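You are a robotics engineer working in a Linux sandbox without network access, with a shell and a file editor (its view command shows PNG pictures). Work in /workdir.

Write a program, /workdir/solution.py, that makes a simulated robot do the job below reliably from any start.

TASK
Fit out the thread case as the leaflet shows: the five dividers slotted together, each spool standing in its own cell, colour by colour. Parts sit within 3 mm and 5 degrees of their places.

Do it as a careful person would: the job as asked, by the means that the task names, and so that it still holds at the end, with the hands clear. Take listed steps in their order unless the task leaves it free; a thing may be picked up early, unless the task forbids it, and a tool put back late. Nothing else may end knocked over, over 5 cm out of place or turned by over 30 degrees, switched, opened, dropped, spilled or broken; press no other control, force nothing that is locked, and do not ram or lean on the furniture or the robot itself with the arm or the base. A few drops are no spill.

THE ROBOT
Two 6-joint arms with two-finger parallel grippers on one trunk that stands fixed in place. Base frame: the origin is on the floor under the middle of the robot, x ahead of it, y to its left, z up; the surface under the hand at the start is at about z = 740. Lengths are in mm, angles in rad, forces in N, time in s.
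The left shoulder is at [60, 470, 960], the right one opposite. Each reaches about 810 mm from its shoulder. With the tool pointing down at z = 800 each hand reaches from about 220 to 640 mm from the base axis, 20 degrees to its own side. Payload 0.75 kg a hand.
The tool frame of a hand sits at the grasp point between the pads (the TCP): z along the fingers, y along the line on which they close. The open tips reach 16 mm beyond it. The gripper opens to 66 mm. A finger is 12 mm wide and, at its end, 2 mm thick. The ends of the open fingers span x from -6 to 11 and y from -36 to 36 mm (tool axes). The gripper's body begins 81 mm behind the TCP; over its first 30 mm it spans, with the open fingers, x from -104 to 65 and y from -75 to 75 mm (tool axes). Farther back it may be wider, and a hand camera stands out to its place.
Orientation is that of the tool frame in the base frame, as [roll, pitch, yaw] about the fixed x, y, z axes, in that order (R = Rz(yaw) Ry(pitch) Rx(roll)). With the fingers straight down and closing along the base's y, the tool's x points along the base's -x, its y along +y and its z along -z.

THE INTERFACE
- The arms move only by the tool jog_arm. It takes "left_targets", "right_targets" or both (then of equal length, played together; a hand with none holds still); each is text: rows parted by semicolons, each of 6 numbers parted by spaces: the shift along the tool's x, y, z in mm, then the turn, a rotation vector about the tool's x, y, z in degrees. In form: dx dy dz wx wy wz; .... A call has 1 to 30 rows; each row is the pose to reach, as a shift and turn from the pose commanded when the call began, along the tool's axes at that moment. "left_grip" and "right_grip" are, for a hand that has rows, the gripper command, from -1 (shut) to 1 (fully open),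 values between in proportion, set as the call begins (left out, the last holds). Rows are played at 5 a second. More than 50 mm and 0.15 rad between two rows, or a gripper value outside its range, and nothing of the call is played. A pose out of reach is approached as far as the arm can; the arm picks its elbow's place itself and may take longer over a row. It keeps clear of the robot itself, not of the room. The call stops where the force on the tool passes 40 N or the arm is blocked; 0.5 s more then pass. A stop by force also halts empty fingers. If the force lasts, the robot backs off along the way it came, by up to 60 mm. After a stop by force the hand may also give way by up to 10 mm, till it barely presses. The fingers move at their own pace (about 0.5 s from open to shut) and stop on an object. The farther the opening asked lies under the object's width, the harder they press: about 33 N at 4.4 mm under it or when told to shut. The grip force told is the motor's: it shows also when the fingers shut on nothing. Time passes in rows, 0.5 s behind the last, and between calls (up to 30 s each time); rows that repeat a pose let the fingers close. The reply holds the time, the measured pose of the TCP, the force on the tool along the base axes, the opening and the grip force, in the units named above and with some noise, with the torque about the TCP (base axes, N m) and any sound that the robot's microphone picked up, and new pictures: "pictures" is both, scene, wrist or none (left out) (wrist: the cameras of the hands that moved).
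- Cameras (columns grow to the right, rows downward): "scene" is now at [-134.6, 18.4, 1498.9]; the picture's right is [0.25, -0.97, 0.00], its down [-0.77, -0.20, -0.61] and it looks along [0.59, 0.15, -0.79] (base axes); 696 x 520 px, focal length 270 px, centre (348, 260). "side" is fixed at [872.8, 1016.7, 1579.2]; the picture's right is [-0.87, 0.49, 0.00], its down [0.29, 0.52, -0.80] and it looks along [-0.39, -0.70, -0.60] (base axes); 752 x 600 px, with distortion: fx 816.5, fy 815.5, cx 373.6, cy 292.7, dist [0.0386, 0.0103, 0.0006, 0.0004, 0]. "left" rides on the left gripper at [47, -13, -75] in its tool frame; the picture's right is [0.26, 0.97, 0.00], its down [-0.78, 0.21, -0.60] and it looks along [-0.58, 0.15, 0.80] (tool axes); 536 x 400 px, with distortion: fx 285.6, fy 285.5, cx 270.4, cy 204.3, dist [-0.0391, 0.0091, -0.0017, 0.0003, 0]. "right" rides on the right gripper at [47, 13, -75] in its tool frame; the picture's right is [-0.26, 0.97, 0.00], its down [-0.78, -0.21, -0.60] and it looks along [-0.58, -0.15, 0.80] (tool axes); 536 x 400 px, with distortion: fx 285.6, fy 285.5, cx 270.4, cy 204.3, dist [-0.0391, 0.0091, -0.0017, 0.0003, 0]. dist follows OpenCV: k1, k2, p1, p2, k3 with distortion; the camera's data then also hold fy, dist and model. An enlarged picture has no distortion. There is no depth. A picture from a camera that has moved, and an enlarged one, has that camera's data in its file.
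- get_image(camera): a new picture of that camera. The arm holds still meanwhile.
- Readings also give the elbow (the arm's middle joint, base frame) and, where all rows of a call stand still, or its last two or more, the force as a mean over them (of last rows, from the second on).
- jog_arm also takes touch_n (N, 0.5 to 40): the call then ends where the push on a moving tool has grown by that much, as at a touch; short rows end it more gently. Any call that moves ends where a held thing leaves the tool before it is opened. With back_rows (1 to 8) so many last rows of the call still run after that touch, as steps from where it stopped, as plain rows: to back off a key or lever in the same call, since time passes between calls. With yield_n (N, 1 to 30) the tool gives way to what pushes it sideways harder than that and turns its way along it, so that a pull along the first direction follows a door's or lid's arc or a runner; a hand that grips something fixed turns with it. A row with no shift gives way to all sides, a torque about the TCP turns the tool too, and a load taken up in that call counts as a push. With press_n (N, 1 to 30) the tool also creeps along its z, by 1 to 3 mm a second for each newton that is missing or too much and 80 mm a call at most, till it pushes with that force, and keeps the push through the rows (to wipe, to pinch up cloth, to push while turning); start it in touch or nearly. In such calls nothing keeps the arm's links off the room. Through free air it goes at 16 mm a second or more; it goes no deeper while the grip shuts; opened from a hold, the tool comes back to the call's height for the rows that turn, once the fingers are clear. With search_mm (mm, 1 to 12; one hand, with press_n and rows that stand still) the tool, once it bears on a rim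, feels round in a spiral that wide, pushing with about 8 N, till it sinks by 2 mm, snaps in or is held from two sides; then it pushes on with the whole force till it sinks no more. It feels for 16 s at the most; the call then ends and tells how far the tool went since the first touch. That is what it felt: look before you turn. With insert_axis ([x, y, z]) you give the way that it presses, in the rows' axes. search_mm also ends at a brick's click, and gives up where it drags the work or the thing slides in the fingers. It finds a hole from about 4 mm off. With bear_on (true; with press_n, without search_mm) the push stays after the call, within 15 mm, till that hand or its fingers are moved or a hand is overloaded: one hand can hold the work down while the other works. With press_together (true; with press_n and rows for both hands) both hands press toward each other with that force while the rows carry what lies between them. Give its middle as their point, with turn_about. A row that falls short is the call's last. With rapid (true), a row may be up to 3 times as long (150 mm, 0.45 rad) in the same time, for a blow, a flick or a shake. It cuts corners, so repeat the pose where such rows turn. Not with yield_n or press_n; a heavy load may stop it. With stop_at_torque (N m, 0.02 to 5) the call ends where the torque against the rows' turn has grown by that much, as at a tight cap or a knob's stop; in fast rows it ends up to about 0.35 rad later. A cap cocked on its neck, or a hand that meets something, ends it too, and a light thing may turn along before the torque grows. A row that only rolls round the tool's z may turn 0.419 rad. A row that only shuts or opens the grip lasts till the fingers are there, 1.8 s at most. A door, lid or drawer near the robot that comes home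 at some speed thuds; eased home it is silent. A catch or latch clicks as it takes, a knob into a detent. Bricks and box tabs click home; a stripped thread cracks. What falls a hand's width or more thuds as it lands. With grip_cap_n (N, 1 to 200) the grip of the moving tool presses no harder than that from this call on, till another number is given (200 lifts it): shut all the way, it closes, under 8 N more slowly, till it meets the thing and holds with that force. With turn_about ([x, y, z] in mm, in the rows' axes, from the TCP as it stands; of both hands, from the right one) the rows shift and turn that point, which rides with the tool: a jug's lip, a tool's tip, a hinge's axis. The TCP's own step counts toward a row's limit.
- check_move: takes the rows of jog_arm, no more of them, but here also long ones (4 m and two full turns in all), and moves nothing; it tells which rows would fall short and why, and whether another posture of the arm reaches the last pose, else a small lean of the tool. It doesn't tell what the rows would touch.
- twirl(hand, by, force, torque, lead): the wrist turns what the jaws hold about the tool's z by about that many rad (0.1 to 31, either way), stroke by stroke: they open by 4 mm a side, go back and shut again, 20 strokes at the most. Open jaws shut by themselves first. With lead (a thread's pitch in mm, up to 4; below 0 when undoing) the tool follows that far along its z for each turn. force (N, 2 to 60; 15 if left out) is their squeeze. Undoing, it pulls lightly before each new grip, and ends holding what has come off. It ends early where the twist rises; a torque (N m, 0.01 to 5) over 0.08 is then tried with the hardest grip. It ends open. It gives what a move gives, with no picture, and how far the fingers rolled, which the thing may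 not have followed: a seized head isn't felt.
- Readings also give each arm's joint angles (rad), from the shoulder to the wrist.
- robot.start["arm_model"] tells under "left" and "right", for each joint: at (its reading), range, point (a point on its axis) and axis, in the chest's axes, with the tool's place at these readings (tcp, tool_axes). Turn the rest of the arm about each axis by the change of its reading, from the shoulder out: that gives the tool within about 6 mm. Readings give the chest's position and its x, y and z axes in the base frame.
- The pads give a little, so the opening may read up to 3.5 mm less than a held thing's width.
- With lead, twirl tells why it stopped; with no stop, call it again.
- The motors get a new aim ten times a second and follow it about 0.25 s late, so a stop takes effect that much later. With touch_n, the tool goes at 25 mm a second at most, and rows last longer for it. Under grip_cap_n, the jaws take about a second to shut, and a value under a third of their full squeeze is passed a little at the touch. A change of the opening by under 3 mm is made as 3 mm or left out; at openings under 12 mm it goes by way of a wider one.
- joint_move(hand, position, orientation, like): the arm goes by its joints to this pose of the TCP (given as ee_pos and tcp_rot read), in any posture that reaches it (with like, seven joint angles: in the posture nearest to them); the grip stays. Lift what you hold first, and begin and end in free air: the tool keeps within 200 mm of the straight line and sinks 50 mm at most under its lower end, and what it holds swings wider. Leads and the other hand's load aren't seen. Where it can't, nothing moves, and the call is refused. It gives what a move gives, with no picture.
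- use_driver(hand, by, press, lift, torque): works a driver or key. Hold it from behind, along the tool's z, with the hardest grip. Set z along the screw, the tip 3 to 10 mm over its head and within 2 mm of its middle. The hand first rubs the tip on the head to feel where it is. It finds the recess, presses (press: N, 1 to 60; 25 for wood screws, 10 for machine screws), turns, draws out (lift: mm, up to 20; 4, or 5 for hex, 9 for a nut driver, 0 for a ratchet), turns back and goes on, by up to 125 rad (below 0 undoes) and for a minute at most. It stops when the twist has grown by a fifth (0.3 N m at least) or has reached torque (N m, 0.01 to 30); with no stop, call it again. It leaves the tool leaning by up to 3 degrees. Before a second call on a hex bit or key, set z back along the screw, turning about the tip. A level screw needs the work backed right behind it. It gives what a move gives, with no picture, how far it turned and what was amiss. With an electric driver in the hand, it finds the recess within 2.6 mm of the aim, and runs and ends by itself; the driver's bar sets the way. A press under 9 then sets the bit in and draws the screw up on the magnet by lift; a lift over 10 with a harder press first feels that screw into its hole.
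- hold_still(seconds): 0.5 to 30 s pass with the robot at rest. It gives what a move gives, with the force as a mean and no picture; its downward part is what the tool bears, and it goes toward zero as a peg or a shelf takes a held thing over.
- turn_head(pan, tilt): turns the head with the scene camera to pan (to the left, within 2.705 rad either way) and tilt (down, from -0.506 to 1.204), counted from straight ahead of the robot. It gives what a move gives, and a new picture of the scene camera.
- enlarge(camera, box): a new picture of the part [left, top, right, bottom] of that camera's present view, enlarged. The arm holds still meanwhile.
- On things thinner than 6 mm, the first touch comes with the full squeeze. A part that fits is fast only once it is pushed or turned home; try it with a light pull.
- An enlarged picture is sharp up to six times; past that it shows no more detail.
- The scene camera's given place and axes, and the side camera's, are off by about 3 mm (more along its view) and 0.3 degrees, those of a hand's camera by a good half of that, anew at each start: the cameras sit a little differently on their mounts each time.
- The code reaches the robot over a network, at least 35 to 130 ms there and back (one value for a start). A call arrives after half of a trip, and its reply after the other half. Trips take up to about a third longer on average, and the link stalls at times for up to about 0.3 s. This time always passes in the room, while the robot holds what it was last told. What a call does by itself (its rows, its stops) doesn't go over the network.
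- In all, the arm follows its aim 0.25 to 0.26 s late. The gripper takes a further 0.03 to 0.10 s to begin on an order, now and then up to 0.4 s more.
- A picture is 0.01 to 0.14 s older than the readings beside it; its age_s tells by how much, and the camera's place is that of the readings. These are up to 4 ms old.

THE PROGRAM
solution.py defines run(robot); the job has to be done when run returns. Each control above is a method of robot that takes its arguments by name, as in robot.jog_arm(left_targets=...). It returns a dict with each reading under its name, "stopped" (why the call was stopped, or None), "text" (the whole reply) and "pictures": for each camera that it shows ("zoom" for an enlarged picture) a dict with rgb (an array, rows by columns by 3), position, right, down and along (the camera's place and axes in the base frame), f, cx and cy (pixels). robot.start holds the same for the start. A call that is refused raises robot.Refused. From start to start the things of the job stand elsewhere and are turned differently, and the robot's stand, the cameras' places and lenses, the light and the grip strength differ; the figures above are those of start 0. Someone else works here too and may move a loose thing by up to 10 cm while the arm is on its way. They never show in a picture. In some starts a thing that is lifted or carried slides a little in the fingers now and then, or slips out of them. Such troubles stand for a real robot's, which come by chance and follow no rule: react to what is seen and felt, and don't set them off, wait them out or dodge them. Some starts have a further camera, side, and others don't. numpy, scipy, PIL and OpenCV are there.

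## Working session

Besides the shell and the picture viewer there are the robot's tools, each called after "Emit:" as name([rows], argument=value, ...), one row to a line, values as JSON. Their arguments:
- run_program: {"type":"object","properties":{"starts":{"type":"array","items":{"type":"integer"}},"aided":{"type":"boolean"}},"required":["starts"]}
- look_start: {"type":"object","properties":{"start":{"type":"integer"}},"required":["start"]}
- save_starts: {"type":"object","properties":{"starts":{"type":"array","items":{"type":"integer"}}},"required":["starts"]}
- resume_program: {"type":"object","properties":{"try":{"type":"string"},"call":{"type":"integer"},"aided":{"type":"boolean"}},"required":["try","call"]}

Start 0 reads:
t: 0.0
left_ee_pos: [342.7, 83.7, 1017.7]
left_tcp_rot: [3.124, -0.014, 3.136]
left_wrist_force: [-0.5, 0.1, 1.1]
left_torque: [0.0, 0.03, 0.02]
left_width: 66.0
left_grip_force: 0.0
left_joint angles: [0.939, 0.449, 0.0, 1.08, 0.002, 1.637, 0.934]
left_elbow: [168.0, 322.1, 1204.8]
right_ee_pos: [380.5, -171.3, 981.5]
right_tcp_rot: [-3.126, -0.016, -3.137]
right_wrist_force: [0.6, -0.6, -0.4]
right_torque: [0.01, -0.01, -0.01]
right_width: 66.0
right_grip_force: 0.0
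right_joint angles: [0.75, 0.304, 0.0, 1.426, 0.0, 1.436, 0.745]
right_elbow: [167.0, -370.0, 1228.0]
chest position: [0.1, -0.0, 960.0]
chest axes: [[1.0, 0.0, 0.0], [0.0, 1.0, 0.0], [0.0, 0.0, 1.0]]
head pan, tilt: [0.25, 0.915]
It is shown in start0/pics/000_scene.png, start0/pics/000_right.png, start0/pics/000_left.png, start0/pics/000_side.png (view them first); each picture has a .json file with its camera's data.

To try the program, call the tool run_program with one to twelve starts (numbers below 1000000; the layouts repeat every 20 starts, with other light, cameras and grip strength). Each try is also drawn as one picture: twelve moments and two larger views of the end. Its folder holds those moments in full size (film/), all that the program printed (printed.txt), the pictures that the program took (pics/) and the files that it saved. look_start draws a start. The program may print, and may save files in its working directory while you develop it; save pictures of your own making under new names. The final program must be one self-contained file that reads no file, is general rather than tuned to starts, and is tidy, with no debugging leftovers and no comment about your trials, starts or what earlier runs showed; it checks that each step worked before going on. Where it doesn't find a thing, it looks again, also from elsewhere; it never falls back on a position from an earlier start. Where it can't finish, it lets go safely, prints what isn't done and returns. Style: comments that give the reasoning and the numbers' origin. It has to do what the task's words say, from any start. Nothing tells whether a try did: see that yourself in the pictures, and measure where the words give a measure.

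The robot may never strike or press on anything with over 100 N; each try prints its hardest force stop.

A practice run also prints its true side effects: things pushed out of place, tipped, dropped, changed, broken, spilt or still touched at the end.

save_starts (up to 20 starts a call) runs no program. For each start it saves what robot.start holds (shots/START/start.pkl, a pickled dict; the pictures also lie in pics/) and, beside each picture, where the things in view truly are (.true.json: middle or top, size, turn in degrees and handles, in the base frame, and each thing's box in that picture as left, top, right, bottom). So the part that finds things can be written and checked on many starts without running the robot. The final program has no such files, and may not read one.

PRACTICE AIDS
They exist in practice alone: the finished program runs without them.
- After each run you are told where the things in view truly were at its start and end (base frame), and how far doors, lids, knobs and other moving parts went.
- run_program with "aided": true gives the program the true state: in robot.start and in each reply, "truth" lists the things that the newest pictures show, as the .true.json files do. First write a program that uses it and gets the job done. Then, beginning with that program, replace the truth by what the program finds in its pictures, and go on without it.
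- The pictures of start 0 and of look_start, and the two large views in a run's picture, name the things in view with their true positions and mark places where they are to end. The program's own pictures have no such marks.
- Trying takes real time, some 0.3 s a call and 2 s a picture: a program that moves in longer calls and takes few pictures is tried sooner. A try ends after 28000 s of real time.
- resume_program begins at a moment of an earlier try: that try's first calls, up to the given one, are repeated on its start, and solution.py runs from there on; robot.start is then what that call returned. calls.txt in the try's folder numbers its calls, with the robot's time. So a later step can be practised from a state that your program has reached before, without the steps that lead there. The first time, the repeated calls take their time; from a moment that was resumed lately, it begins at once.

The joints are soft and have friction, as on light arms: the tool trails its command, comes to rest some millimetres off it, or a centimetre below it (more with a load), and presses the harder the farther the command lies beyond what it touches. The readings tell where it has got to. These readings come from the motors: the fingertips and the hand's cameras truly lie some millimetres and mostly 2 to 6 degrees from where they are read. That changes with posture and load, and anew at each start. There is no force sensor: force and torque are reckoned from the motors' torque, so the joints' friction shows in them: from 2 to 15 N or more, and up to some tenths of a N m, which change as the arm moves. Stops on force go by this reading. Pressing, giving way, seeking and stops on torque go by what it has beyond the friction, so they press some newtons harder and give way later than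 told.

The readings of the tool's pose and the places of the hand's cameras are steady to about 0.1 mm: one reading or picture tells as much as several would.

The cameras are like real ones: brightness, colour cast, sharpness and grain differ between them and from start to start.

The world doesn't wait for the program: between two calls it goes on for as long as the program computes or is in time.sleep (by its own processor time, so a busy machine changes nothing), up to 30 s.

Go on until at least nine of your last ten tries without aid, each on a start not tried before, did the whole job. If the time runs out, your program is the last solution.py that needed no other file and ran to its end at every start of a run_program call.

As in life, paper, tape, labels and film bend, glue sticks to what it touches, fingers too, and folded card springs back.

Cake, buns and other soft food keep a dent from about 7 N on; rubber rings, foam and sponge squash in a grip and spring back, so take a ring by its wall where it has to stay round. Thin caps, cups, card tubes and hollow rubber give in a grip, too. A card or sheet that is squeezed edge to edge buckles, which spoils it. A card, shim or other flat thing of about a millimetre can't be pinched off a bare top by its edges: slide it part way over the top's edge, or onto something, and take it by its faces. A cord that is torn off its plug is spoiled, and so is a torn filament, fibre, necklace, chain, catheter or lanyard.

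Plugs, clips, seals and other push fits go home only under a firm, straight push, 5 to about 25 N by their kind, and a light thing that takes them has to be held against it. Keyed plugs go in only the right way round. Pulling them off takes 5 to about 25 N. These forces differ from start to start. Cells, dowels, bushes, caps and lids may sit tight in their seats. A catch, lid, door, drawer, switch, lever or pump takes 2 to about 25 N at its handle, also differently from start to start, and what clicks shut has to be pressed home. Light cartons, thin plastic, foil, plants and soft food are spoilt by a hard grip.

```bash
cd /workdir; ls -laR . | head -50; nproc; free -g; python3 -c "import cv2, scipy, numpy; print(cv2.__version__, scipy.__version__, numpy.__version__)"; pip list 2>/dev/null
```

```text
.:
total 16
drwxr-xr-x  4 agent agent 4096 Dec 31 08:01 .
drwxr-xr-x 22 root  root  4096 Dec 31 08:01 ..
drwxr-xr-x  2 agent agent 4096 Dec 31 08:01 pics
drwxr-xr-x  3 agent agent 4096 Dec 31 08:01 start0

./pics:
total 8
drwxr-xr-x 2 agent agent 4096 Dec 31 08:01 .
drwxr-xr-x 4 agent agent 4096 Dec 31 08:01 ..

./start0:
total 12
drwxr-xr-x 3 agent agent 4096 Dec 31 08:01 .
drwxr-xr-x 4 agent agent 4096 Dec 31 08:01 ..
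drwxr-xr-x 2 agent agent 4096 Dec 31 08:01 pics

./start0/pics:
total 1804
drwxr-xr-x 2 agent agent   4096 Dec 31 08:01 .
drwxr-xr-x 3 agent agent   4096 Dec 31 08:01 ..
-rw-r--r-- 1 agent agent    274 Jan  1  1970 000_left.json
-rw-r--r-- 1 agent agent 290585 Jan  1  1970 000_left.png
-rw-r--r-- 1 agent agent    278 Jan  1  1970 000_right.json
-rw-r--r-- 1 agent agent 350140 Jan  1  1970 000_right.png
-rw-r--r-- 1 agent agent    196 Jan  1  1970 000_scene.json
-rw-r--r-- 1 agent agent 522381 Jan  1  1970 000_scene.png
-rw-r--r-- 1 agent agent    271 Jan  1  1970 000_side.json
-rw-r--r-- 1 agent agent 652673 Jan  1  1970 000_side.png
2
               total        used        free      shared  buff/cache   available
Mem:               3           0           3           0           0           3
Swap:              0           0           0
4.12.0 1.16.1 2.3.5
```

View /workdir/start0/pics/000_scene.png

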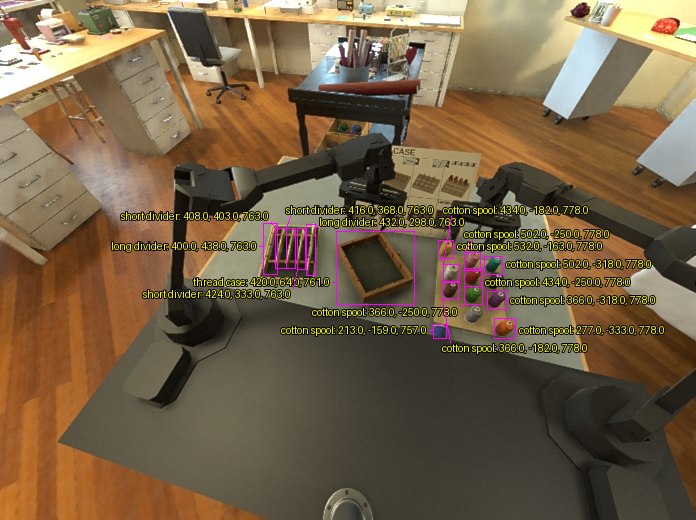

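View /workdir/start0/pics/000_side.png

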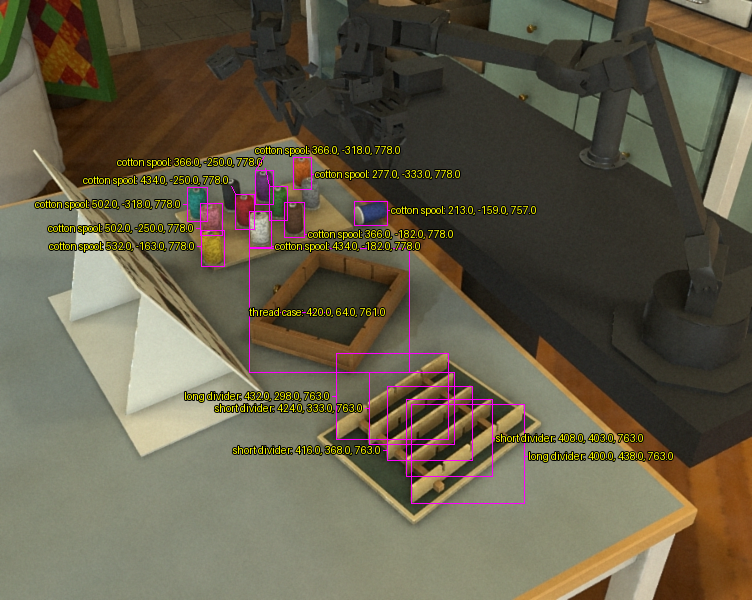

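View /workdir/start0/pics/000_left.png

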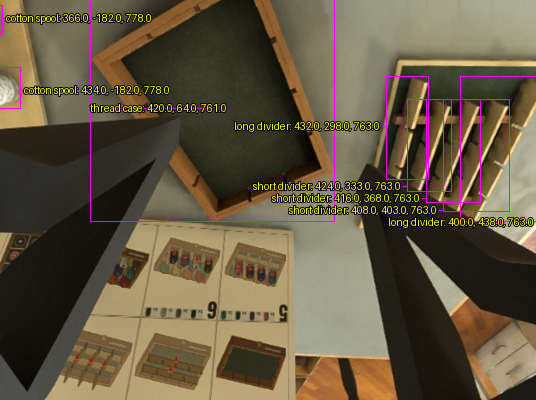

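View /workdir/start0/pics/000_right.png

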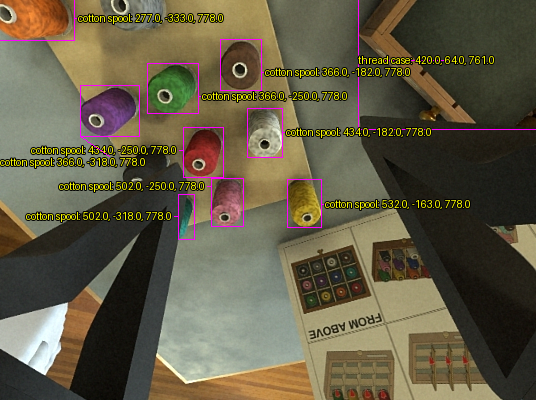

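Emit:
save_starts(starts=[0,1,2,3,4,5,6,7,8,9,10,11,12,13,14,15,16,17,18,19])

```text
shots/0: start.pkl, pics/000_scene.true.json, pics/000_right.true.json, pics/000_left.true.json, pics/000_side.true.json
shots/1: start.pkl, pics/000_scene.true.json, pics/000_right.true.json, pics/000_left.true.json, pics/000_side.true.json
shots/2: start.pkl, pics/000_scene.true.json, pics/000_right.true.json, pics/000_left.true.json, pics/000_side.true.json
shots/3: start.pkl, pics/000_scene.true.json, pics/000_right.true.json, pics/000_left.true.json, pics/000_side.true.json
shots/4: start.pkl, pics/000_scene.true.json, pics/000_right.true.json, pics/000_left.true.json, pics/000_side.true.json
shots/5: start.pkl, pics/000_scene.true.json, pics/000_right.true.json, pics/000_left.true.json, pics/000_side.true.json
shots/6: start.pkl, pics/000_scene.true.json, pics/000_right.true.json, pics/000_left.true.json, pics/000_side.true.json
shots/7: start.pkl, pics/000_scene.true.json, pics/000_right.true.json, pics/000_left.true.json, pics/000_side.true.json
shots/8: start.pkl, pics/000_scene.true.json, pics/000_right.true.json, pics/000_left.true.json, pics/000_side.true.json
shots/9: start.pkl, pics/000_scene.true.json, pics/000_right.true.json, pics/000_left.true.json, pics/000_side.true.json
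shots/10: start.pkl, pics/000_scene.true.json, pics/000_right.true.json, pics/000_left.true.json, pics/000_side.true.json
shots/11: start.pkl, pics/000_scene.true.json, pics/000_right.true.json, pics/000_left.true.json, pics/000_side.true.json
shots/12: start.pkl, pics/000_scene.true.json, pics/000_right.true.json, pics/000_left.true.json, pics/000_side.true.json
shots/13: start.pkl, pics/000_scene.true.json, pics/000_right.true.json, pics/000_left.true.json, pics/000_side.true.json
shots/14: start.pkl, pics/000_scene.true.json, pics/000_right.true.json, pics/000_left.true.json, pics/000_side.true.json
shots/15: start.pkl, pics/000_scene.true.json, pics/000_right.true.json, pics/000_left.true.json, pics/000_side.true.json
shots/16: start.pkl, pics/000_scene.true.json, pics/000_right.true.json, pics/000_left.true.json, pics/000_side.true.json
shots/17: start.pkl, pics/000_scene.true.json, pics/000_right.true.json, pics/000_left.true.json, pics/000_side.true.json
shots/18: start.pkl, pics/000_scene.true.json, pics/000_right.true.json, pics/000_left.true.json, pics/000_side.true.json
shots/19: start.pkl, pics/000_scene.true.json, pics/000_right.true.json, pics/000_left.true.json, pics/000_side.true.json
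```

```bash
cd /workdir; ls shots/0 shots/0/pics; cat shots/0/pics/000_scene.true.json; echo; python3 -c "
import pickle
d=pickle.load(open('shots/0/start.pkl','rb'))
for k,v in d.items():
    if k=='pictures':
        for c,p in v.items():
            print(c,{kk:(vv if kk!='rgb' else vv.shape) for kk,vv in p.items()})
    else: print(k,repr(v))
"; python3 -c "
import sys,os
for p in sys.path:
    if os.path.isdir(p) and 'site' in p: print(p, os.listdir(p))"
```

```text
shots/0:
pics
start.pkl

shots/0/pics:
000_left.json
000_left.png
000_left.true.json
000_right.json
000_right.png
000_right.true.json
000_scene.json
000_scene.png
000_scene.true.json
000_side.json
000_side.png
000_side.true.json
{"time_s": 0.0, "things": [{"name": "thread case", "centre": [420.0, 64.0, 761.0], "size": [228.0, 194.0, 42.0], "yaw": 37.0, "tilt": 0, "foot_top_z": [740.0, 782.0], "handles": [[477.0, -10.0, 764.0]], "box": [336, 231, 414, 304]}, {"name": "long divider", "centre": [400.0, 438.0, 763.0], "size": [213.0, 4.0, 30.0], "yaw": 13.0, "tilt": 0, "foot_top_z": [748.0, 778.0], "box": [263, 223, 277, 274]}, {"name": "long divider", "centre": [432.0, 298.0, 763.0], "size": [213.0, 4.0, 30.0], "yaw": 13.0, "tilt": 0, "foot_top_z": [748.0, 778.0], "box": [306, 224, 315, 275]}, {"name": "short divider", "centre": [408.0, 403.0, 763.0], "size": [161.0, 4.0, 30.0], "yaw": 13.0, "tilt": 0, "foot_top_z": [748.0, 778.0], "box": [275, 228, 286, 268]}, {"name": "short divider", "centre": [416.0, 368.0, 763.0], "size": [161.0, 4.0, 30.0], "yaw": 13.0, "tilt": 0, "foot_top_z": [748.0, 778.0], "box": [286, 228, 295, 268]}, {"name": "short divider", "centre": [424.0, 333.0, 763.0], "size": [161.0, 4.0, 30.0], "yaw": 13.0, "tilt": 0, "foot_top_z": [748.0, 778.0], "box": [297, 228, 305, 269]}, {"name":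 "cotton spool", "centre": [434.0, -250.0, 778.0], "size": [36.0, 36.0, 60.0], "yaw": -90.0, "tilt": 0, "foot_top_z": [748.0, 808.0], "box": [464, 268, 481, 286]}, {"name": "cotton spool", "centre": [277.0, -333.0, 778.0], "size": [36.0, 36.0, 60.0], "yaw": 31.0, "tilt": 0, "foot_top_z": [748.0, 808.0], "box": [494, 318, 515, 338]}, {"name": "cotton spool", "centre": [532.0, -163.0, 778.0], "size": [36.0, 36.0, 60.0], "yaw": -9.0, "tilt": 0, "foot_top_z": [748.0, 808.0], "box": [438, 240, 453, 258]}, {"name": "cotton spool", "centre": [366.0, -250.0, 778.0], "size": [36.0, 36.0, 60.0], "yaw": -90.0, "tilt": 0, "foot_top_z": [748.0, 808.0], "box": [464, 286, 482, 304]}, {"name": "cotton spool", "centre": [502.0, -318.0, 778.0], "size": [36.0, 36.0, 60.0], "yaw": -90.0, "tilt": 0, "foot_top_z": [748.0, 808.0], "box": [484, 256, 502, 274]}, {"name": "cotton spool", "centre": [213.0, -159.0, 757.0], "size": [36.0, 36.0, 60.0], "yaw": 89.0, "tilt": 91, "foot_top_z": [732.0, 782.0], "box": [433, 324, 446, 338]}, {"name": "cotton spool", "centre": [366.0, -318.0, 778.0], "size": [36.0, 36.0, 60.0], "yaw": -90.0, "tilt": 0, "foot_top_z": [748.0, 808.0], "box": [487, 291, 506, 309]}, {"name": "cotton spool", "centre": [502.0, -250.0, 778.0], "size": [36.0, 36.0, 60.0], "yaw": -90.0, "tilt": 0, "foot_top_z": [748.0, 808.0], "box": [464, 252, 480, 270]}, {"name": "cotton spool", "centre": [366.0, -182.0, 778.0], "size": [36.0, 36.0, 60.0], "yaw": -90.0, "tilt": 0, "foot_top_z": [748.0, 808.0], "box": [442, 281, 458, 299]}, {"name": "cotton spool", "centre": [434.0, -182.0, 778.0], "size": [36.0, 36.0, 60.0], "yaw": -90.0, "tilt": 0, "foot_top_z": [748.0, 808.0], "box": [443, 264, 459, 282]}]}
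stopped None
text 't: 0.0\nleft_ee_pos: [342.7, 83.7, 1017.7]\nleft_tcp_rot: [3.124, -0.014, 3.136]\nleft_wrist_force: [-0.5, 0.1, 1.1]\nleft_torque: [0.0, 0.03, 0.02]\nleft_width: 66.0\nleft_grip_force: 0.0\nleft_joint angles: [0.939, 0.449, 0.0, 1.08, 0.002, 1.637, 0.934]\nleft_elbow: [168.0, 322.1, 1204.8]\nright_ee_pos: [380.5, -171.3, 981.5]\nright_tcp_rot: [-3.126, -0.016, -3.137]\nright_wrist_force: [0.6, -0.6, -0.4]\nright_torque: [0.01, -0.01, -0.01]\nright_width: 66.0\nright_grip_force: 0.0\nright_joint angles: [0.75, 0.304, 0.0, 1.426, 0.0, 1.436, 0.745]\nright_elbow: [167.0, -370.0, 1228.0]\nchest position: [0.1, -0.0, 960.0]\nchest axes: [[1.0, 0.0, 0.0], [0.0, 1.0, 0.0], [0.0, 0.0, 1.0]]\nhead pan, tilt: [0.25, 0.915]'
t 0.0
left_ee_pos [342.7, 83.7, 1017.7]
left_tcp_rot [3.124, -0.014, 3.136]
left_wrist_force [-0.5, 0.1, 1.1]
left_torque [0.0, 0.03, 0.02]
left_width 66.0
left_grip_force 0.0
left_joint angles [0.939, 0.449, 0.0, 1.08, 0.002, 1.637, 0.934]
left_elbow [168.0, 322.1, 1204.8]
right_ee_pos [380.5, -171.3, 981.5]
right_tcp_rot [-3.126, -0.016, -3.137]
right_wrist_force [0.6, -0.6, -0.4]
right_torque [0.01, -0.01, -0.01]
right_width 66.0
right_grip_force 0.0
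right_joint angles [0.75, 0.304, 0.0, 1.426, 0.0, 1.436, 0.745]
right_elbow [167.0, -370.0, 1228.0]
chest position [0.1, -0.0, 960.0]
chest axes [[1.0, 0.0, 0.0], [0.0, 1.0, 0.0], [0.0, 0.0, 1.0]]
head pan, tilt [0.25, 0.915]
scene {'position': array([-134.6,   18.4, 1498.9]), 'right': array([ 0.2468, -0.9691,  0.    ]), 'down': array([-0.7681, -0.1956, -0.6097]), 'along': array([ 0.5908,  0.1504, -0.7926]), 'f': 270.2, 'cx': 348.0, 'cy': 260.0, 'age_s': 0.051, 'rgb': (520, 696, 3)}
right {'position': array([ 334.2, -157.6, 1057.5]), 'right': array([ 0.2511,  0.9678, -0.0198]), 'down': array([ 0.7861, -0.1919,  0.5876]), 'along': array([ 0.5648, -0.1632, -0.8089]), 'f': 285.6, 'cx': 270.4, 'cy': 204.3, 'fy': 285.5, 'dist': array([-0.0391,  0.0091, -0.0017,  0.0003,  0.    ]), 'model': 'radial', 'age_s': 0.049, 'rgb': (400, 536, 3)}
left {'position': array([ 296.3,   69.5, 1094. ]), 'right': array([-0.2512,  0.9678,  0.0203]), 'down': array([0.7847, 0.1913, 0.5897]), 'along': array([ 0.5667,  0.1641, -0.8074]), 'f': 285.6, 'cx': 270.4, 'cy': 204.3, 'fy': 285.5, 'dist': array([-0.0391,  0.0091, -0.0017,  0.0003,  0.    ]), 'model': 'radial', 'age_s': 0.051, 'rgb': (400, 536, 3)}
side {'position': array([ 872.8, 1016.7, 1579.2]), 'right': array([-0.8727,  0.4882,  0.    ]), 'down': array([ 0.2936,  0.5249, -0.7989]), 'along': array([-0.39  , -0.6972, -0.6015]), 'f': 816.5, 'cx': 373.6, 'cy': 292.7, 'fy': 815.5, 'dist': array([0.0386, 0.0103, 0.0006, 0.0004, 0.    ]), 'model': 'radial', 'age_s': 0.12, 'rgb': (600, 752, 3)}
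arm_model {'left': {'at': [0.93881, 0.44785, 0.0, 1.08018, 0.00087, 1.63642, 0.93305], 'range': [[-3.05433, 3.05433], [-1.81514, 1.22173], [0.0, 0.0], [0.03491, 3.10669], [-3.05433, 3.05433], [-1.8326, 2.19911], [-3.05433, 3.05433]], 'point': [[60.0, 470.0, -48.0], [60.0, 470.0, 0.0], [60.0, 470.0, 0.0], [168.5, 321.9, 244.6], [286.5, 160.7, 253.2], [345.5, 80.1, 257.5], [344.1, 81.9, 152.8]], 'axis': [[0.0, 0.0, -1.0], [0.8068, 0.5908, 0.0], [0.0, 0.0, 0.0], [0.8068, 0.5908, 0.0], [-0.5903, 0.8061, -0.0428], [0.8068, 0.5908, -0.0009], [0.0142, -0.0179, 0.9997]], 'slides': [False, False, False, False, False, False, False], 'tcp': [342.8, 83.6, 57.8], 'tool_axes': [[-0.9999, 0.0049, 0.0135], [0.0051, 0.9998, 0.0178], [-0.0134, 0.0179, -0.9998]]}, 'right': {'at': [0.75032, 0.30369, 0.0, 1.42506, -0.00035, 1.43588, 0.74491], 'range': [[-3.05433, 3.05433], [-1.81514, 1.22173], [0.0, 0.0], [0.03491, 3.10669], [-3.05433, 3.05433], [-1.8326, 2.19911], [-3.05433, 3.05433]], 'point': [[60.0, -470.0, -48.1], [60.0, -470.0, 0.0], [60.0, -470.0, 0.0], [167.2, -370.1, 268.5], [311.6, -235.4, 237.0], [383.9, -168.1, 221.3], [382.1, -169.8, 116.6]], 'axis': [[0.0, 0.0, 1.0], [-0.6819, 0.7315, 0.0], [0.0, 0.0, 0.0], [-0.6819, 0.7315, 0.0], [0.7224, 0.6734, -0.1573], [-0.6819, 0.7314, -0.0003], [-0.0167, -0.016, -0.9997]], 'slides': [False, False, False, False, False, False, False], 'tcp': [380.6, -171.3, 21.6], 'tool_axes': [[-0.9999, -0.0045, 0.016], [-0.0047, 0.9999, -0.0159], [-0.0159, -0.016, -0.9997]]}}
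```

```bash
cd /workdir; cat > /workdir/ls_truth.py <<'E'
import json,glob,pickle
for s in range(20):
    th={}
    for f in glob.glob(f'shots/{s}/pics/*.true.json'):
        for t in json.load(open(f))['things']:
            th[(t['name'],tuple(t['centre']))]=t
    d=pickle.load(open(f'shots/{s}/start.pkl','rb'))
    print('== start',s,d['left_ee_pos'],d['right_ee_pos'],d['chest position'],d['head pan, tilt'],{c:(p['rgb'].shape[:2],p['f']) for c,p in d['pictures'].items()}, d['pictures']['scene']['position'])
    sp=[]
    for k in sorted(th):
        t=th[k]
        if 'spool' in t['name']:
            sp.append((tuple(int(x) for x in t['centre']),int(t['yaw']),t['tilt'])+(tuple(t['size']) if t['size']!=[36,36,60] else ()))
        else: print('  ',t['name'],t['centre'],t['size'],t['yaw'],t['tilt'],t['foot_top_z'],t.get('handles',''))
    print('   ',len(sp),sp)
E
python3 ls_truth.py
```

```text
== start 0 [342.7, 83.7, 1017.7] [380.5, -171.3, 981.5] [0.1, -0.0, 960.0] [0.25, 0.915] {'scene': ((520, 696), 270.2), 'right': ((400, 536), 285.6), 'left': ((400, 536), 285.6), 'side': ((600, 752), 816.5)} [-134.6   18.4 1498.9]
   long divider [400.0, 438.0, 763.0] [213.0, 4.0, 30.0] 13.0 0 [748.0, 778.0] 
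   long divider [432.0, 298.0, 763.0] [213.0, 4.0, 30.0] 13.0 0 [748.0, 778.0] 
   short divider [408.0, 403.0, 763.0] [161.0, 4.0, 30.0] 13.0 0 [748.0, 778.0] 
   short divider [416.0, 368.0, 763.0] [161.0, 4.0, 30.0] 13.0 0 [748.0, 778.0] 
   short divider [424.0, 333.0, 763.0] [161.0, 4.0, 30.0] 13.0 0 [748.0, 778.0] 
   thread case [420.0, 64.0, 761.0] [228.0, 194.0, 42.0] 37.0 0 [740.0, 782.0] [[477.0, -10.0, 764.0]]
    10 [((213, -159, 757), 89, 91), ((277, -333, 778), 31, 0), ((366, -318, 778), -90, 0), ((366, -250, 778), -90, 0), ((366, -182, 778), -90, 0), ((434, -250, 778), -90, 0), ((434, -182, 778), -90, 0), ((502, -318, 778), -90, 0), ((502, -250, 778), -90, 0), ((532, -163, 778), -9, 0)]
== start 1 [316.4, 158.5, 1041.7] [320.6, -146.8, 1003.3] [-0.1, 0.0, 960.0] [0.223, 0.902] {'scene': ((520, 696), 319.3), 'right': ((400, 536), 285.6), 'left': ((400, 536), 285.6), 'side': ((600, 752), 816.5)} [-133.4   16.8 1499.9]
   long divider [412.0, 348.0, 763.0] [213.0, 4.0, 30.0] -22.0 0 [748.0, 778.0] 
   long divider [466.0, 481.0, 763.0] [213.0, 4.0, 30.0] -22.0 0 [748.0, 778.0] 
   short divider [426.0, 381.0, 763.0] [161.0, 4.0, 30.0] -22.0 0 [748.0, 778.0] 
   short divider [439.0, 415.0, 763.0] [161.0, 4.0, 30.0] -22.0 0 [748.0, 778.0] 
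   short divider [453.0, 448.0, 763.0] [161.0, 4.0, 30.0] -22.0 0 [748.0, 778.0] 
   thread case [373.0, 58.0, 761.0] [228.0, 194.0, 42.0] -18.0 0 [740.0, 782.0] [[344.0, -31.0, 764.0]]
    10 [((298, -268, 778), -90, 0), ((298, -132, 778), -90, 0), ((366, -268, 778), -90, 0), ((366, -200, 778), -90, 0), ((366, -132, 778), -90, 0), ((434, -200, 778), -90, 0), ((434, -132, 778), -90, 0), ((502, -200, 778), -90, 0), ((536, -136, 778), -115, 0), ((592, -270, 770), -63, 0)]
== start 2 [332.1, 121.8, 1049.6] [315.0, -160.3, 1067.9] [0.0, 0.1, 960.0] [0.374, 1.098] {'scene': ((520, 696), 261.2), 'right': ((400, 536), 285.6), 'left': ((400, 536), 285.6), 'side': ((600, 752), 816.5)} [-148.1   23.1 1486.3]
   long divider [430.0, 446.0, 763.0] [213.0, 4.0, 30.0] 32.0 0 [748.0, 778.0] 
   long divider [506.0, 324.0, 763.0] [213.0, 4.0, 30.0] 32.0 0 [748.0, 778.0] 
   short divider [449.0, 416.0, 763.0] [161.0, 4.0, 30.0] 32.0 0 [748.0, 778.0] 
   short divider [468.0, 385.0, 763.0] [161.0, 4.0, 30.0] 32.0 0 [748.0, 778.0] 
   short divider [487.0, 354.0, 763.0] [161.0, 4.0, 30.0] 32.0 0 [748.0, 778.0] 
   thread case [427.0, 96.0, 761.0] [228.0, 194.0, 42.0] 177.0 0 [740.0, 782.0] [[433.0, 189.0, 764.0]]
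    10 [((347, -113, 778), 39, 0), ((349, -277, 778), -87, 0), ((410, -137, 778), -87, 0), ((413, -205, 778), -87, 0), ((417, -273, 778), -87, 0), ((478, -134, 778), -87, 0), ((481, -201, 778), -87, 0), ((549, -198, 778), -87, 0), ((553, -266, 778), -87, 0), ((575, -97, 778), 140, 0)]
== start 3 [283.3, 56.7, 1063.2] [414.6, -283.2, 1041.4] [-0.0, -0.0, 960.1] [0.031, 0.946] {'scene': ((520, 696), 262.5), 'right': ((400, 536), 285.6), 'left': ((400, 536), 285.6), 'side': ((600, 752), 776.3)} [-134.2    2.3 1496.6]
   long divider [381.0, 247.0, 763.0] [213.0, 4.0, 30.0] 0.0 0 [748.0, 778.0] 
   long divider [382.0, 391.0, 763.0] [213.0, 4.0, 30.0] 0.0 0 [748.0, 778.0] 
   short divider [381.0, 283.0, 763.0] [161.0, 4.0, 30.0] 0.0 0 [748.0, 778.0] 
   short divider [382.0, 319.0, 763.0] [161.0, 4.0, 30.0] 0.0 0 [748.0, 778.0] 
   short divider [382.0, 355.0, 763.0] [161.0, 4.0, 30.0] 0.0 0 [748.0, 778.0] 
   thread case [492.0, 55.0, 761.0] [228.0, 194.0, 42.0] 59.0 0 [740.0, 782.0] [[571.0, 7.0, 764.0]]
    10 [((347, -340, 778), 23, 0), ((348, -94, 757), 7, 92), ((416, -318, 778), -90, 0), ((416, -250, 778), -90, 0), ((416, -182, 778), -90, 0), ((484, -250, 778), -90, 0), ((490, -148, 778), -63, 0), ((552, -318, 778), -90, 0), ((552, -250, 778), -90, 0), ((577, -181, 778), -65, 0)]
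== start 4 [349.4, 40.4, 955.7] [416.9, -379.7, 993.1] [0.1, -0.2, 960.0] [-0.005, 0.846] {'scene': ((520, 696), 262.3), 'right': ((400, 536), 285.6), 'left': ((400, 536), 285.6), 'side': ((600, 752), 816.5)} [-1.2860e+02 -4.0000e-01  1.5041e+03]
   long divider [468.0, 201.0, 763.0] [213.0, 4.0, 30.0] -16.0 0 [748.0, 778.0] 
   long divider [507.0, 339.0, 763.0] [213.0, 4.0, 30.0] -16.0 0 [748.0, 778.0] 
   short divider [478.0, 235.0, 763.0] [161.0, 4.0, 30.0] -16.0 0 [748.0, 778.0] 
   short divider [488.0, 270.0, 763.0] [161.0, 4.0, 30.0] -16.0 0 [748.0, 778.0] 
   short divider [497.0, 305.0, 763.0] [161.0, 4.0, 30.0] -16.0 0 [748.0, 778.0] 
   thread case [554.0, -24.0, 761.0] [228.0, 194.0, 42.0] -100.0 0 [740.0, 782.0] [[462.0, -8.0, 764.0]]
    10 [((389, -255, 778), 30, 0), ((398, -417, 778), -90, 0), ((466, -418, 778), -90, 0), ((466, -350, 778), -90, 0), ((467, -282, 778), -90, 0), ((534, -350, 778), -90, 0), ((535, -282, 778), -90, 0), ((601, -254, 778), -7, 0), ((602, -350, 778), -90, 0), ((620, -416, 778), -90, 0)]
== start 5 [341.0, 91.3, 1043.2] [345.2, -235.7, 1018.2] [0.1, 0.1, 959.9] [0.026, 0.859] {'scene': ((520, 696), 327.0), 'right': ((400, 536), 285.6), 'left': ((400, 536), 285.6), 'side': ((600, 752), 615.0)} [-129.3    2.  1503.1]
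   long divider [387.0, 295.0, 763.0] [213.0, 4.0, 30.0] -21.0 0 [748.0, 778.0] 
   long divider [439.0, 429.0, 763.0] [213.0, 4.0, 30.0] -21.0 0 [748.0, 778.0] 
   short divider [400.0, 328.0, 763.0] [161.0, 4.0, 30.0] -21.0 0 [748.0, 778.0] 
   short divider [413.0, 362.0, 763.0] [161.0, 4.0, 30.0] -21.0 0 [748.0, 778.0] 
   short divider [426.0, 396.0, 763.0] [161.0, 4.0, 30.0] -21.0 0 [748.0, 778.0] 
   thread case [414.0, 61.0, 761.0] [228.0, 194.0, 42.0] 103.0 0 [740.0, 782.0] [[506.0, 81.0, 764.0]]
    10 [((281, -345, 778), 102, 0), ((289, -171, 778), 125, 0), ((366, -318, 778), -90, 0), ((366, -250, 778), -90, 0), ((366, -182, 778), -90, 0), ((434, -250, 778), -90, 0), ((434, -182, 778), -90, 0), ((499, -149, 778), 167, 0), ((536, -244, 778), -85, 0), ((678, -248, 770), -45, 0)]
== start 6 [339.8, 95.6, 988.6] [367.4, -197.8, 1015.8] [0.1, -0.1, 960.1] [0.14, 1.052] {'scene': ((520, 696), 349.4), 'right': ((400, 536), 285.6), 'left': ((400, 536), 285.6), 'side': ((600, 752), 682.2)} [-141.4    9.3 1489.2]
   long divider [385.0, 423.0, 763.0] [213.0, 4.0, 30.0] 10.0 0 [748.0, 778.0] 
   long divider [410.0, 281.0, 763.0] [213.0, 4.0, 30.0] 10.0 0 [748.0, 778.0] 
   short divider [391.0, 388.0, 763.0] [161.0, 4.0, 30.0] 10.0 0 [748.0, 778.0] 
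   short divider [397.0, 352.0, 763.0] [161.0, 4.0, 30.0] 10.0 0 [748.0, 778.0] 
   short divider [403.0, 317.0, 763.0] [161.0, 4.0, 30.0] 10.0 0 [748.0, 778.0] 
   thread case [365.0, 48.0, 761.0] [228.0, 194.0, 42.0] 31.0 0 [740.0, 782.0] [[412.0, -32.0, 764.0]]
    10 [((238, -203, 778), -81, 0), ((258, -337, 778), -81, 0), ((305, -193, 778), -81, 0), ((315, -260, 778), -81, 0), ((325, -327, 778), -81, 0), ((372, -182, 778), -81, 0), ((382, -250, 778), -81, 0), ((453, -229, 778), -149, 0), ((460, -307, 778), -81, 0), ((475, -161, 778), -177, 0)]
== start 7 [285.3, -38.4, 956.6] [498.0, -468.7, 950.9] [0.2, 0.0, 960.0] [-0.035, 0.906] {'scene': ((520, 696), 271.5), 'right': ((400, 536), 285.6), 'left': ((400, 536), 285.6), 'side': ((600, 752), 692.3)} [-131.8   -2.6 1499.6]
   long divider [365.0, 273.0, 763.0] [213.0, 4.0, 30.0] 25.0 0 [748.0, 778.0] 
   long divider [426.0, 142.0, 763.0] [213.0, 4.0, 30.0] 25.0 0 [748.0, 778.0] 
   short divider [380.0, 240.0, 763.0] [161.0, 4.0, 30.0] 25.0 0 [748.0, 778.0] 
   short divider [395.0, 208.0, 763.0] [161.0, 4.0, 30.0] 25.0 0 [748.0, 778.0] 
   short divider [411.0, 175.0, 763.0] [161.0, 4.0, 30.0] 25.0 0 [748.0, 778.0] 
   thread case [415.0, -128.0, 761.0] [228.0, 194.0, 42.0] -99.0 0 [740.0, 782.0] [[322.0, -113.0, 764.0]]
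    10 [((206, -491, 757), 87, 92), ((263, -330, 778), 74, 0), ((361, -472, 778), -91, 0), ((362, -404, 778), -91, 0), ((364, -336, 778), -91, 0), ((430, -405, 778), -91, 0), ((436, -305, 778), 2, 0), ((497, -475, 778), -91, 0), ((498, -407, 778), -91, 0), ((500, -339, 778), -91, 0)]
== start 8 [350.3, 32.6, 956.9] [322.2, -306.3, 1011.0] [-0.1, -0.1, 960.2] [-0.195, 0.719] {'scene': ((520, 696), 267.9), 'right': ((400, 536), 285.6), 'left': ((400, 536), 285.6), 'side': ((600, 752), 693.7)} [-124.4  -16.3 1514.5]
   long divider [425.0, 305.0, 763.0] [213.0, 4.0, 30.0] 5.0 0 [748.0, 778.0] 
   long divider [437.0, 161.0, 763.0] [213.0, 4.0, 30.0] 5.0 0 [748.0, 778.0] 
   short divider [428.0, 269.0, 763.0] [161.0, 4.0, 30.0] 5.0 0 [748.0, 778.0] 
   short divider [431.0, 233.0, 763.0] [161.0, 4.0, 30.0] 5.0 0 [748.0, 778.0] 
   short divider [434.0, 197.0, 763.0] [161.0, 4.0, 30.0] 5.0 0 [748.0, 778.0] 
   thread case [487.0, -47.0, 761.0] [228.0, 194.0, 42.0] 60.0 0 [740.0, 782.0] [[567.0, -94.0, 764.0]]
    10 [((333, -503, 757), 4, 91), ((354, -275, 778), -128, 0), ((411, -449, 778), 117, 0), ((416, -350, 778), -90, 0), ((416, -282, 778), -90, 0), ((484, -350, 778), -90, 0), ((484, -282, 778), -90, 0), ((542, -249, 778), -17, 0), ((571, -357, 778), 151, 0), ((691, -417, 770), 26, 0)]
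== start 9 [351.2, 22.9, 956.8] [355.9, -286.9, 1024.7] [-0.1, -0.1, 959.9] [-0.164, 0.805] {'scene': ((520, 696), 278.6), 'right': ((400, 536), 285.6), 'left': ((400, 536), 285.6), 'side': ((600, 752), 816.5)} [-127.7  -13.1 1507.5]
   long divider [411.0, 178.0, 763.0] [213.0, 4.0, 30.0] -19.0 0 [748.0, 778.0] 
   long divider [457.0, 314.0, 763.0] [213.0, 4.0, 30.0] -19.0 0 [748.0, 778.0] 
   short divider [422.0, 212.0, 763.0] [161.0, 4.0, 30.0] -19.0 0 [748.0, 778.0] 
   short divider [434.0, 246.0, 763.0] [161.0, 4.0, 30.0] -19.0 0 [748.0, 778.0] 
   short divider [446.0, 280.0, 763.0] [161.0, 4.0, 30.0] -19.0 0 [748.0, 778.0] 
   thread case [441.0, -28.0, 761.0] [228.0, 194.0, 42.0] -15.0 0 [740.0, 782.0] [[416.0, -119.0, 764.0]]
    10 [((270, -255, 778), 92, 0), ((291, -448, 778), -157, 0), ((366, -418, 778), -90, 0), ((366, -350, 778), -90, 0), ((366, -282, 778), -90, 0), ((434, -350, 778), -90, 0), ((434, -282, 778), -90, 0), ((502, -418, 778), -90, 0), ((502, -350, 778), -90, 0), ((589, -293, 757), -94, 92)]
== start 10 [283.8, 55.0, 1062.8] [330.8, -255.7, 1078.8] [-0.1, 0.2, 960.0] [0.155, 0.929] {'scene': ((520, 696), 341.7), 'right': ((400, 536), 285.6), 'left': ((400, 536), 285.6), 'side': ((600, 752), 736.6)} [-134.    11.5 1497.9]
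   long divider [304.0, 243.0, 763.0] [213.0, 4.0, 30.0] -1.0 0 [748.0, 778.0] 
   long divider [306.0, 387.0, 763.0] [213.0, 4.0, 30.0] -1.0 0 [748.0, 778.0] 
   short divider [304.0, 279.0, 763.0] [161.0, 4.0, 30.0] -1.0 0 [748.0, 778.0] 
   short divider [305.0, 315.0, 763.0] [161.0, 4.0, 30.0] -1.0 0 [748.0, 778.0] 
   short divider [305.0, 351.0, 763.0] [161.0, 4.0, 30.0] -1.0 0 [748.0, 778.0] 
   thread case [377.0, -7.0, 761.0] [228.0, 194.0, 42.0] -174.0 0 [740.0, 782.0] [[368.0, 86.0, 764.0]]
    10 [((216, -110, 757), -168, 92), ((249, -329, 778), -88, 0), ((313, -191, 778), -88, 0), ((315, -259, 778), -88, 0), ((317, -327, 778), -88, 0), ((381, -188, 778), -88, 0), ((383, -256, 778), -88, 0), ((451, -254, 778), -88, 0), ((455, -152, 778), -108, 0), ((542, -314, 757), 103, 92)]
== start 11 [347.8, 59.4, 1008.9] [335.7, -249.4, 1086.6] [0.2, 0.0, 960.1] [0.136, 0.984] {'scene': ((520, 696), 361.6), 'right': ((400, 536), 285.6), 'left': ((400, 536), 285.6), 'side': ((600, 752), 636.6)} [-137.     9.7 1493.9]
   long divider [405.0, 294.0, 763.0] [213.0, 4.0, 30.0] -18.0 0 [748.0, 778.0] 
   long divider [451.0, 431.0, 763.0] [213.0, 4.0, 30.0] -18.0 0 [748.0, 778.0] 
   short divider [417.0, 328.0, 763.0] [161.0, 4.0, 30.0] -18.0 0 [748.0, 778.0] 
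   short divider [428.0, 362.0, 763.0] [161.0, 4.0, 30.0] -18.0 0 [748.0, 778.0] 
   short divider [439.0, 397.0, 763.0] [161.0, 4.0, 30.0] -18.0 0 [748.0, 778.0] 
   thread case [393.0, 34.0, 761.0] [228.0, 194.0, 42.0] -167.0 0 [740.0, 782.0] [[372.0, 125.0, 764.0]]
    10 [((298, -181, 778), -68, 0), ((315, -354, 778), -156, 0), ((361, -200, 778), -84, 0), ((368, -268, 778), -84, 0), ((375, -336, 778), -84, 0), ((429, -193, 778), -84, 0), ((461, -255, 778), 133, 0), ((496, -187, 778), -84, 0), ((539, -251, 778), 172, 0), ((676, -256, 770), -53, 0)]
== start 12 [269.0, 107.8, 1071.9] [324.9, -138.6, 1045.5] [-0.1, 0.0, 960.0] [0.185, 1.002] {'scene': ((520, 696), 333.2), 'right': ((400, 536), 285.6), 'left': ((400, 536), 285.6), 'side': ((600, 752), 604.0)} [-138.6   12.8 1492.7]
   long divider [417.0, 478.0, 763.0] [213.0, 4.0, 30.0] 6.0 0 [748.0, 778.0] 
   long divider [434.0, 335.0, 763.0] [213.0, 4.0, 30.0] 6.0 0 [748.0, 778.0] 
   short divider [421.0, 442.0, 763.0] [161.0, 4.0, 30.0] 6.0 0 [748.0, 778.0] 
   short divider [425.0, 406.0, 763.0] [161.0, 4.0, 30.0] 6.0 0 [748.0, 778.0] 
   short divider [429.0, 370.0, 763.0] [161.0, 4.0, 30.0] 6.0 0 [748.0, 778.0] 
   thread case [432.0, 97.0, 761.0] [228.0, 194.0, 42.0] 80.0 0 [740.0, 782.0] [[523.0, 81.0, 764.0]]
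    10 [((324, -136, 778), 112, 0), ((338, -265, 778), 50, 0), ((412, -130, 778), -86, 0), ((416, -198, 778), -86, 0), ((424, -287, 778), 171, 0), ((480, -125, 778), -86, 0), ((484, -193, 778), -86, 0), ((552, -189, 778), -86, 0), ((583, -113, 778), -31, 0), ((663, -232, 770), -180, 0)]
== start 13 [352.1, 12.2, 956.6] [358.8, -356.5, 985.9] [0.1, -0.1, 959.9] [-0.147, 0.848] {'scene': ((520, 696), 314.5), 'right': ((400, 536), 285.6), 'left': ((400, 536), 285.6), 'side': ((600, 752), 634.5)} [-129.5  -11.5 1504.1]
   long divider [345.0, 196.0, 763.0] [213.0, 4.0, 30.0] -35.0 0 [748.0, 778.0] 
   long divider [426.0, 314.0, 763.0] [213.0, 4.0, 30.0] -35.0 0 [748.0, 778.0] 
   short divider [365.0, 225.0, 763.0] [161.0, 4.0, 30.0] -35.0 0 [748.0, 778.0] 
   short divider [386.0, 255.0, 763.0] [161.0, 4.0, 30.0] -35.0 0 [748.0, 778.0] 
   short divider [406.0, 285.0, 763.0] [161.0, 4.0, 30.0] -35.0 0 [748.0, 778.0] 
   thread case [343.0, -86.0, 761.0] [228.0, 194.0, 42.0] -8.0 0 [740.0, 782.0] [[330.0, -179.0, 764.0]]
    10 [((220, -507, 757), 5, 92), ((248, -282, 778), -90, 0), ((316, -418, 778), -90, 0), ((316, -350, 778), -90, 0), ((316, -282, 778), -90, 0), ((384, -350, 778), -90, 0), ((384, -282, 778), -90, 0), ((448, -386, 778), -2, 0), ((540, -309, 757), 79, 92), ((544, -384, 770), -89, 0)]
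== start 14 [283.5, 56.5, 1058.3] [447.1, -336.9, 1003.8] [-0.2, -0.2, 959.9] [-0.283, 0.756] {'scene': ((520, 696), 268.7), 'right': ((400, 536), 285.6), 'left': ((400, 536), 285.6), 'side': ((600, 752), 690.6)} [-127.6  -23.1 1511.4]
   long divider [468.0, 187.0, 763.0] [213.0, 4.0, 30.0] -18.0 0 [748.0, 778.0] 
   long divider [512.0, 324.0, 763.0] [213.0, 4.0, 30.0] -18.0 0 [748.0, 778.0] 
   short divider [479.0, 221.0, 763.0] [161.0, 4.0, 30.0] -18.0 0 [748.0, 778.0] 
   short divider [490.0, 255.0, 763.0] [161.0, 4.0, 30.0] -18.0 0 [748.0, 778.0] 
   short divider [501.0, 289.0, 763.0] [161.0, 4.0, 30.0] -18.0 0 [748.0, 778.0] 
   thread case [513.0, -46.0, 761.0] [228.0, 194.0, 42.0] -179.0 0 [740.0, 782.0] [[512.0, 47.0, 764.0]]
    10 [((323, -421, 778), -136, 0), ((348, -282, 778), -90, 0), ((416, -418, 778), -90, 0), ((416, -350, 778), -90, 0), ((416, -282, 778), -90, 0), ((484, -350, 778), -90, 0), ((484, -282, 778), -90, 0), ((543, -247, 778), 129, 0), ((552, -350, 778), -90, 0), ((740, -302, 770), 7, 0)]
== start 15 [351.8, 18.9, 986.3] [404.6, -406.1, 1084.5] [0.0, -0.1, 960.2] [-0.108, 0.768] {'scene': ((520, 696), 295.1), 'right': ((400, 536), 285.6), 'left': ((400, 536), 285.6), 'side': ((600, 752), 816.5)} [-125.4   -8.9 1510.5]
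   long divider [424.0, 351.0, 763.0] [213.0, 4.0, 30.0] 4.0 0 [748.0, 778.0] 
   long divider [435.0, 207.0, 763.0] [213.0, 4.0, 30.0] 4.0 0 [748.0, 778.0] 
   short divider [427.0, 315.0, 763.0] [161.0, 4.0, 30.0] 4.0 0 [748.0, 778.0] 
   short divider [429.0, 279.0, 763.0] [161.0, 4.0, 30.0] 4.0 0 [748.0, 778.0] 
   short divider [432.0, 243.0, 763.0] [161.0, 4.0, 30.0] 4.0 0 [748.0, 778.0] 
   thread case [392.0, -45.0, 761.0] [228.0, 194.0, 42.0] -174.0 0 [740.0, 782.0] [[382.0, 48.0, 764.0]]
    10 [((213, -367, 757), 81, 91), ((273, -203, 778), -129, 0), ((365, -373, 778), -91, 0), ((366, -305, 778), -91, 0), ((367, -237, 778), -91, 0), ((434, -306, 778), -91, 0), ((435, -238, 778), -91, 0), ((501, -375, 778), -91, 0), ((510, -283, 778), -92, 0), ((535, -216, 778), -24, 0)]
== start 16 [351.6, 11.9, 956.2] [407.3, -327.9, 1003.8] [-0.0, -0.1, 959.9] [-0.051, 1.056] {'scene': ((520, 696), 334.0), 'right': ((400, 536), 285.6), 'left': ((400, 536), 285.6), 'side': ((600, 752), 816.5)} [-140.9   -3.3 1489. ]
   long divider [312.0, 204.0, 763.0] [213.0, 4.0, 30.0] -18.0 0 [748.0, 778.0] 
   long divider [357.0, 341.0, 763.0] [213.0, 4.0, 30.0] -18.0 0 [748.0, 778.0] 
   short divider [323.0, 239.0, 763.0] [161.0, 4.0, 30.0] -18.0 0 [748.0, 778.0] 
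   short divider [334.0, 273.0, 763.0] [161.0, 4.0, 30.0] -18.0 0 [748.0, 778.0] 
   short divider [345.0, 307.0, 763.0] [161.0, 4.0, 30.0] -18.0 0 [748.0, 778.0] 
   thread case [370.0, -17.0, 761.0] [228.0, 194.0, 42.0] 31.0 0 [740.0, 782.0] [[418.0, -97.0, 764.0]]
    10 [((215, -226, 778), -12, 0), ((241, -365, 778), -93, 0), ((309, -368, 778), -93, 0), ((312, -300, 778), -93, 0), ((315, -232, 778), -93, 0), ((380, -303, 778), -93, 0), ((383, -235, 778), -93, 0), ((447, -306, 778), -93, 0), ((451, -238, 778), -93, 0), ((605, -352, 770), 4, 0)]
== start 17 [350.5, 42.0, 1001.4] [403.5, -341.6, 1015.1] [-0.0, 0.1, 959.8] [0.115, 1.061] {'scene': ((520, 696), 272.2), 'right': ((400, 536), 285.6), 'left': ((400, 536), 285.6), 'side': ((600, 752), 651.9)} [-141.7    7.5 1488.7]
   long divider [359.0, 210.0, 763.0] [213.0, 4.0, 30.0] -13.0 0 [748.0, 778.0] 
   long divider [391.0, 350.0, 763.0] [213.0, 4.0, 30.0] -13.0 0 [748.0, 778.0] 
   short divider [367.0, 245.0, 763.0] [161.0, 4.0, 30.0] -13.0 0 [748.0, 778.0] 
   short divider [375.0, 280.0, 763.0] [161.0, 4.0, 30.0] -13.0 0 [748.0, 778.0] 
   short divider [383.0, 315.0, 763.0] [161.0, 4.0, 30.0] -13.0 0 [748.0, 778.0] 
   thread case [372.0, 8.0, 761.0] [228.0, 194.0, 42.0] 23.0 0 [740.0, 782.0] [[408.0, -78.0, 764.0]]
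    10 [((225, -203, 778), -36, 0), ((235, -400, 778), 104, 0), ((314, -374, 778), -90, 0), ((314, -306, 778), -90, 0), ((314, -238, 778), -90, 0), ((382, -306, 778), -90, 0), ((382, -238, 778), -90, 0), ((450, -374, 778), -90, 0), ((460, -297, 778), 17, 0), ((473, -210, 778), 74, 0)]
== start 18 [338.9, 100.0, 1032.6] [352.9, -223.7, 1045.7] [-0.1, 0.2, 960.0] [-0.136, 1.079] {'scene': ((520, 696), 272.1), 'right': ((400, 536), 285.6), 'left': ((400, 536), 285.6), 'side': ((600, 752), 816.5)} [-143.1   -8.6 1487.5]
   long divider [432.0, 220.0, 763.0] [213.0, 4.0, 30.0] -12.0 0 [748.0, 778.0] 
   long divider [463.0, 361.0, 763.0] [213.0, 4.0, 30.0] -12.0 0 [748.0, 778.0] 
   short divider [440.0, 255.0, 763.0] [161.0, 4.0, 30.0] -12.0 0 [748.0, 778.0] 
   short divider [447.0, 291.0, 763.0] [161.0, 4.0, 30.0] -12.0 0 [748.0, 778.0] 
   short divider [455.0, 326.0, 763.0] [161.0, 4.0, 30.0] -12.0 0 [748.0, 778.0] 
   thread case [445.0, 21.0, 761.0] [228.0, 194.0, 42.0] -93.0 0 [740.0, 782.0] [[351.0, 27.0, 764.0]]
    10 [((289, -152, 778), 24, 0), ((298, -318, 778), -90, 0), ((366, -250, 778), -90, 0), ((366, -182, 778), -90, 0), ((393, -309, 778), -141, 0), ((434, -250, 778), -90, 0), ((434, -182, 778), -90, 0), ((502, -250, 778), -90, 0), ((590, -165, 757), -95, 91), ((697, -245, 770), 126, 0)]
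== start 19 [278.6, 79.4, 1060.7] [369.9, -192.4, 1024.9] [0.0, -0.1, 959.9] [0.012, 1.077] {'scene': ((520, 696), 321.5), 'right': ((400, 536), 285.6), 'left': ((400, 536), 285.6), 'side': ((600, 752), 682.2)} [-1.4240e+02  8.0000e-01  1.4876e+03]
   long divider [390.0, 290.0, 763.0] [213.0, 4.0, 30.0] -7.0 0 [748.0, 778.0] 
   long divider [408.0, 433.0, 763.0] [213.0, 4.0, 30.0] -7.0 0 [748.0, 778.0] 
   short divider [395.0, 326.0, 763.0] [161.0, 4.0, 30.0] -7.0 0 [748.0, 778.0] 
   short divider [399.0, 362.0, 763.0] [161.0, 4.0, 30.0] -7.0 0 [748.0, 778.0] 
   short divider [404.0, 398.0, 763.0] [161.0, 4.0, 30.0] -7.0 0 [748.0, 778.0] 
   thread case [363.0, 41.0, 761.0] [228.0, 194.0, 42.0] 138.0 0 [740.0, 782.0] [[426.0, 111.0, 764.0]]
    10 [((227, -176, 778), -169, 0), ((248, -318, 778), -90, 0), ((316, -318, 778), -90, 0), ((316, -250, 778), -90, 0), ((316, -182, 778), -90, 0), ((384, -250, 778), -90, 0), ((384, -182, 778), -90, 0), ((452, -250, 778), -90, 0), ((455, -158, 778), 77, 0), ((567, -301, 770), 121, 0)]
```

```bash
cd /workdir; mkdir -p v; cat > sheet.py <<'E'
import cv2,numpy as np,sys
def sheet(files,cols,out,scale=1.0,label=True):
    ims=[cv2.imread(f) if isinstance(f,str) else f for f in files]
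    h=max(i.shape[0] for i in ims);w=max(i.shape[1] for i in ims)
    rows=(len(ims)+cols-1)//cols
    S=np.zeros((rows*h,cols*w,3),np.uint8)
    for k,i in enumerate(ims):
        r,c=divmod(k,cols);S[r*h:r*h+i.shape[0],c*w:c*w+i.shape[1]]=i
        if label and isinstance(files[k],str): cv2.putText(S,files[k][-32:],(c*w+3,r*h+14),0,0.45,(0,255,255),1)
    if scale!=1: S=cv2.resize(S,None,fx=scale,fy=scale,interpolation=cv2.INTER_AREA if scale<1 else cv2.INTER_CUBIC)
    cv2.imwrite(out,S)
if __name__=='__main__':
    sheet(sys.argv[4:],int(sys.argv[2]),sys.argv[1],float(sys.argv[3]))
E
python3 sheet.py v/side_a.png 3 0.85 shots/{1,2,3,4,5,6}/pics/000_side.png
python3 sheet.py v/scene_a.png 3 0.9 shots/{1,2,3,4,5,6,7,8,9}/pics/000_scene.png
```

```text
(no output)
```

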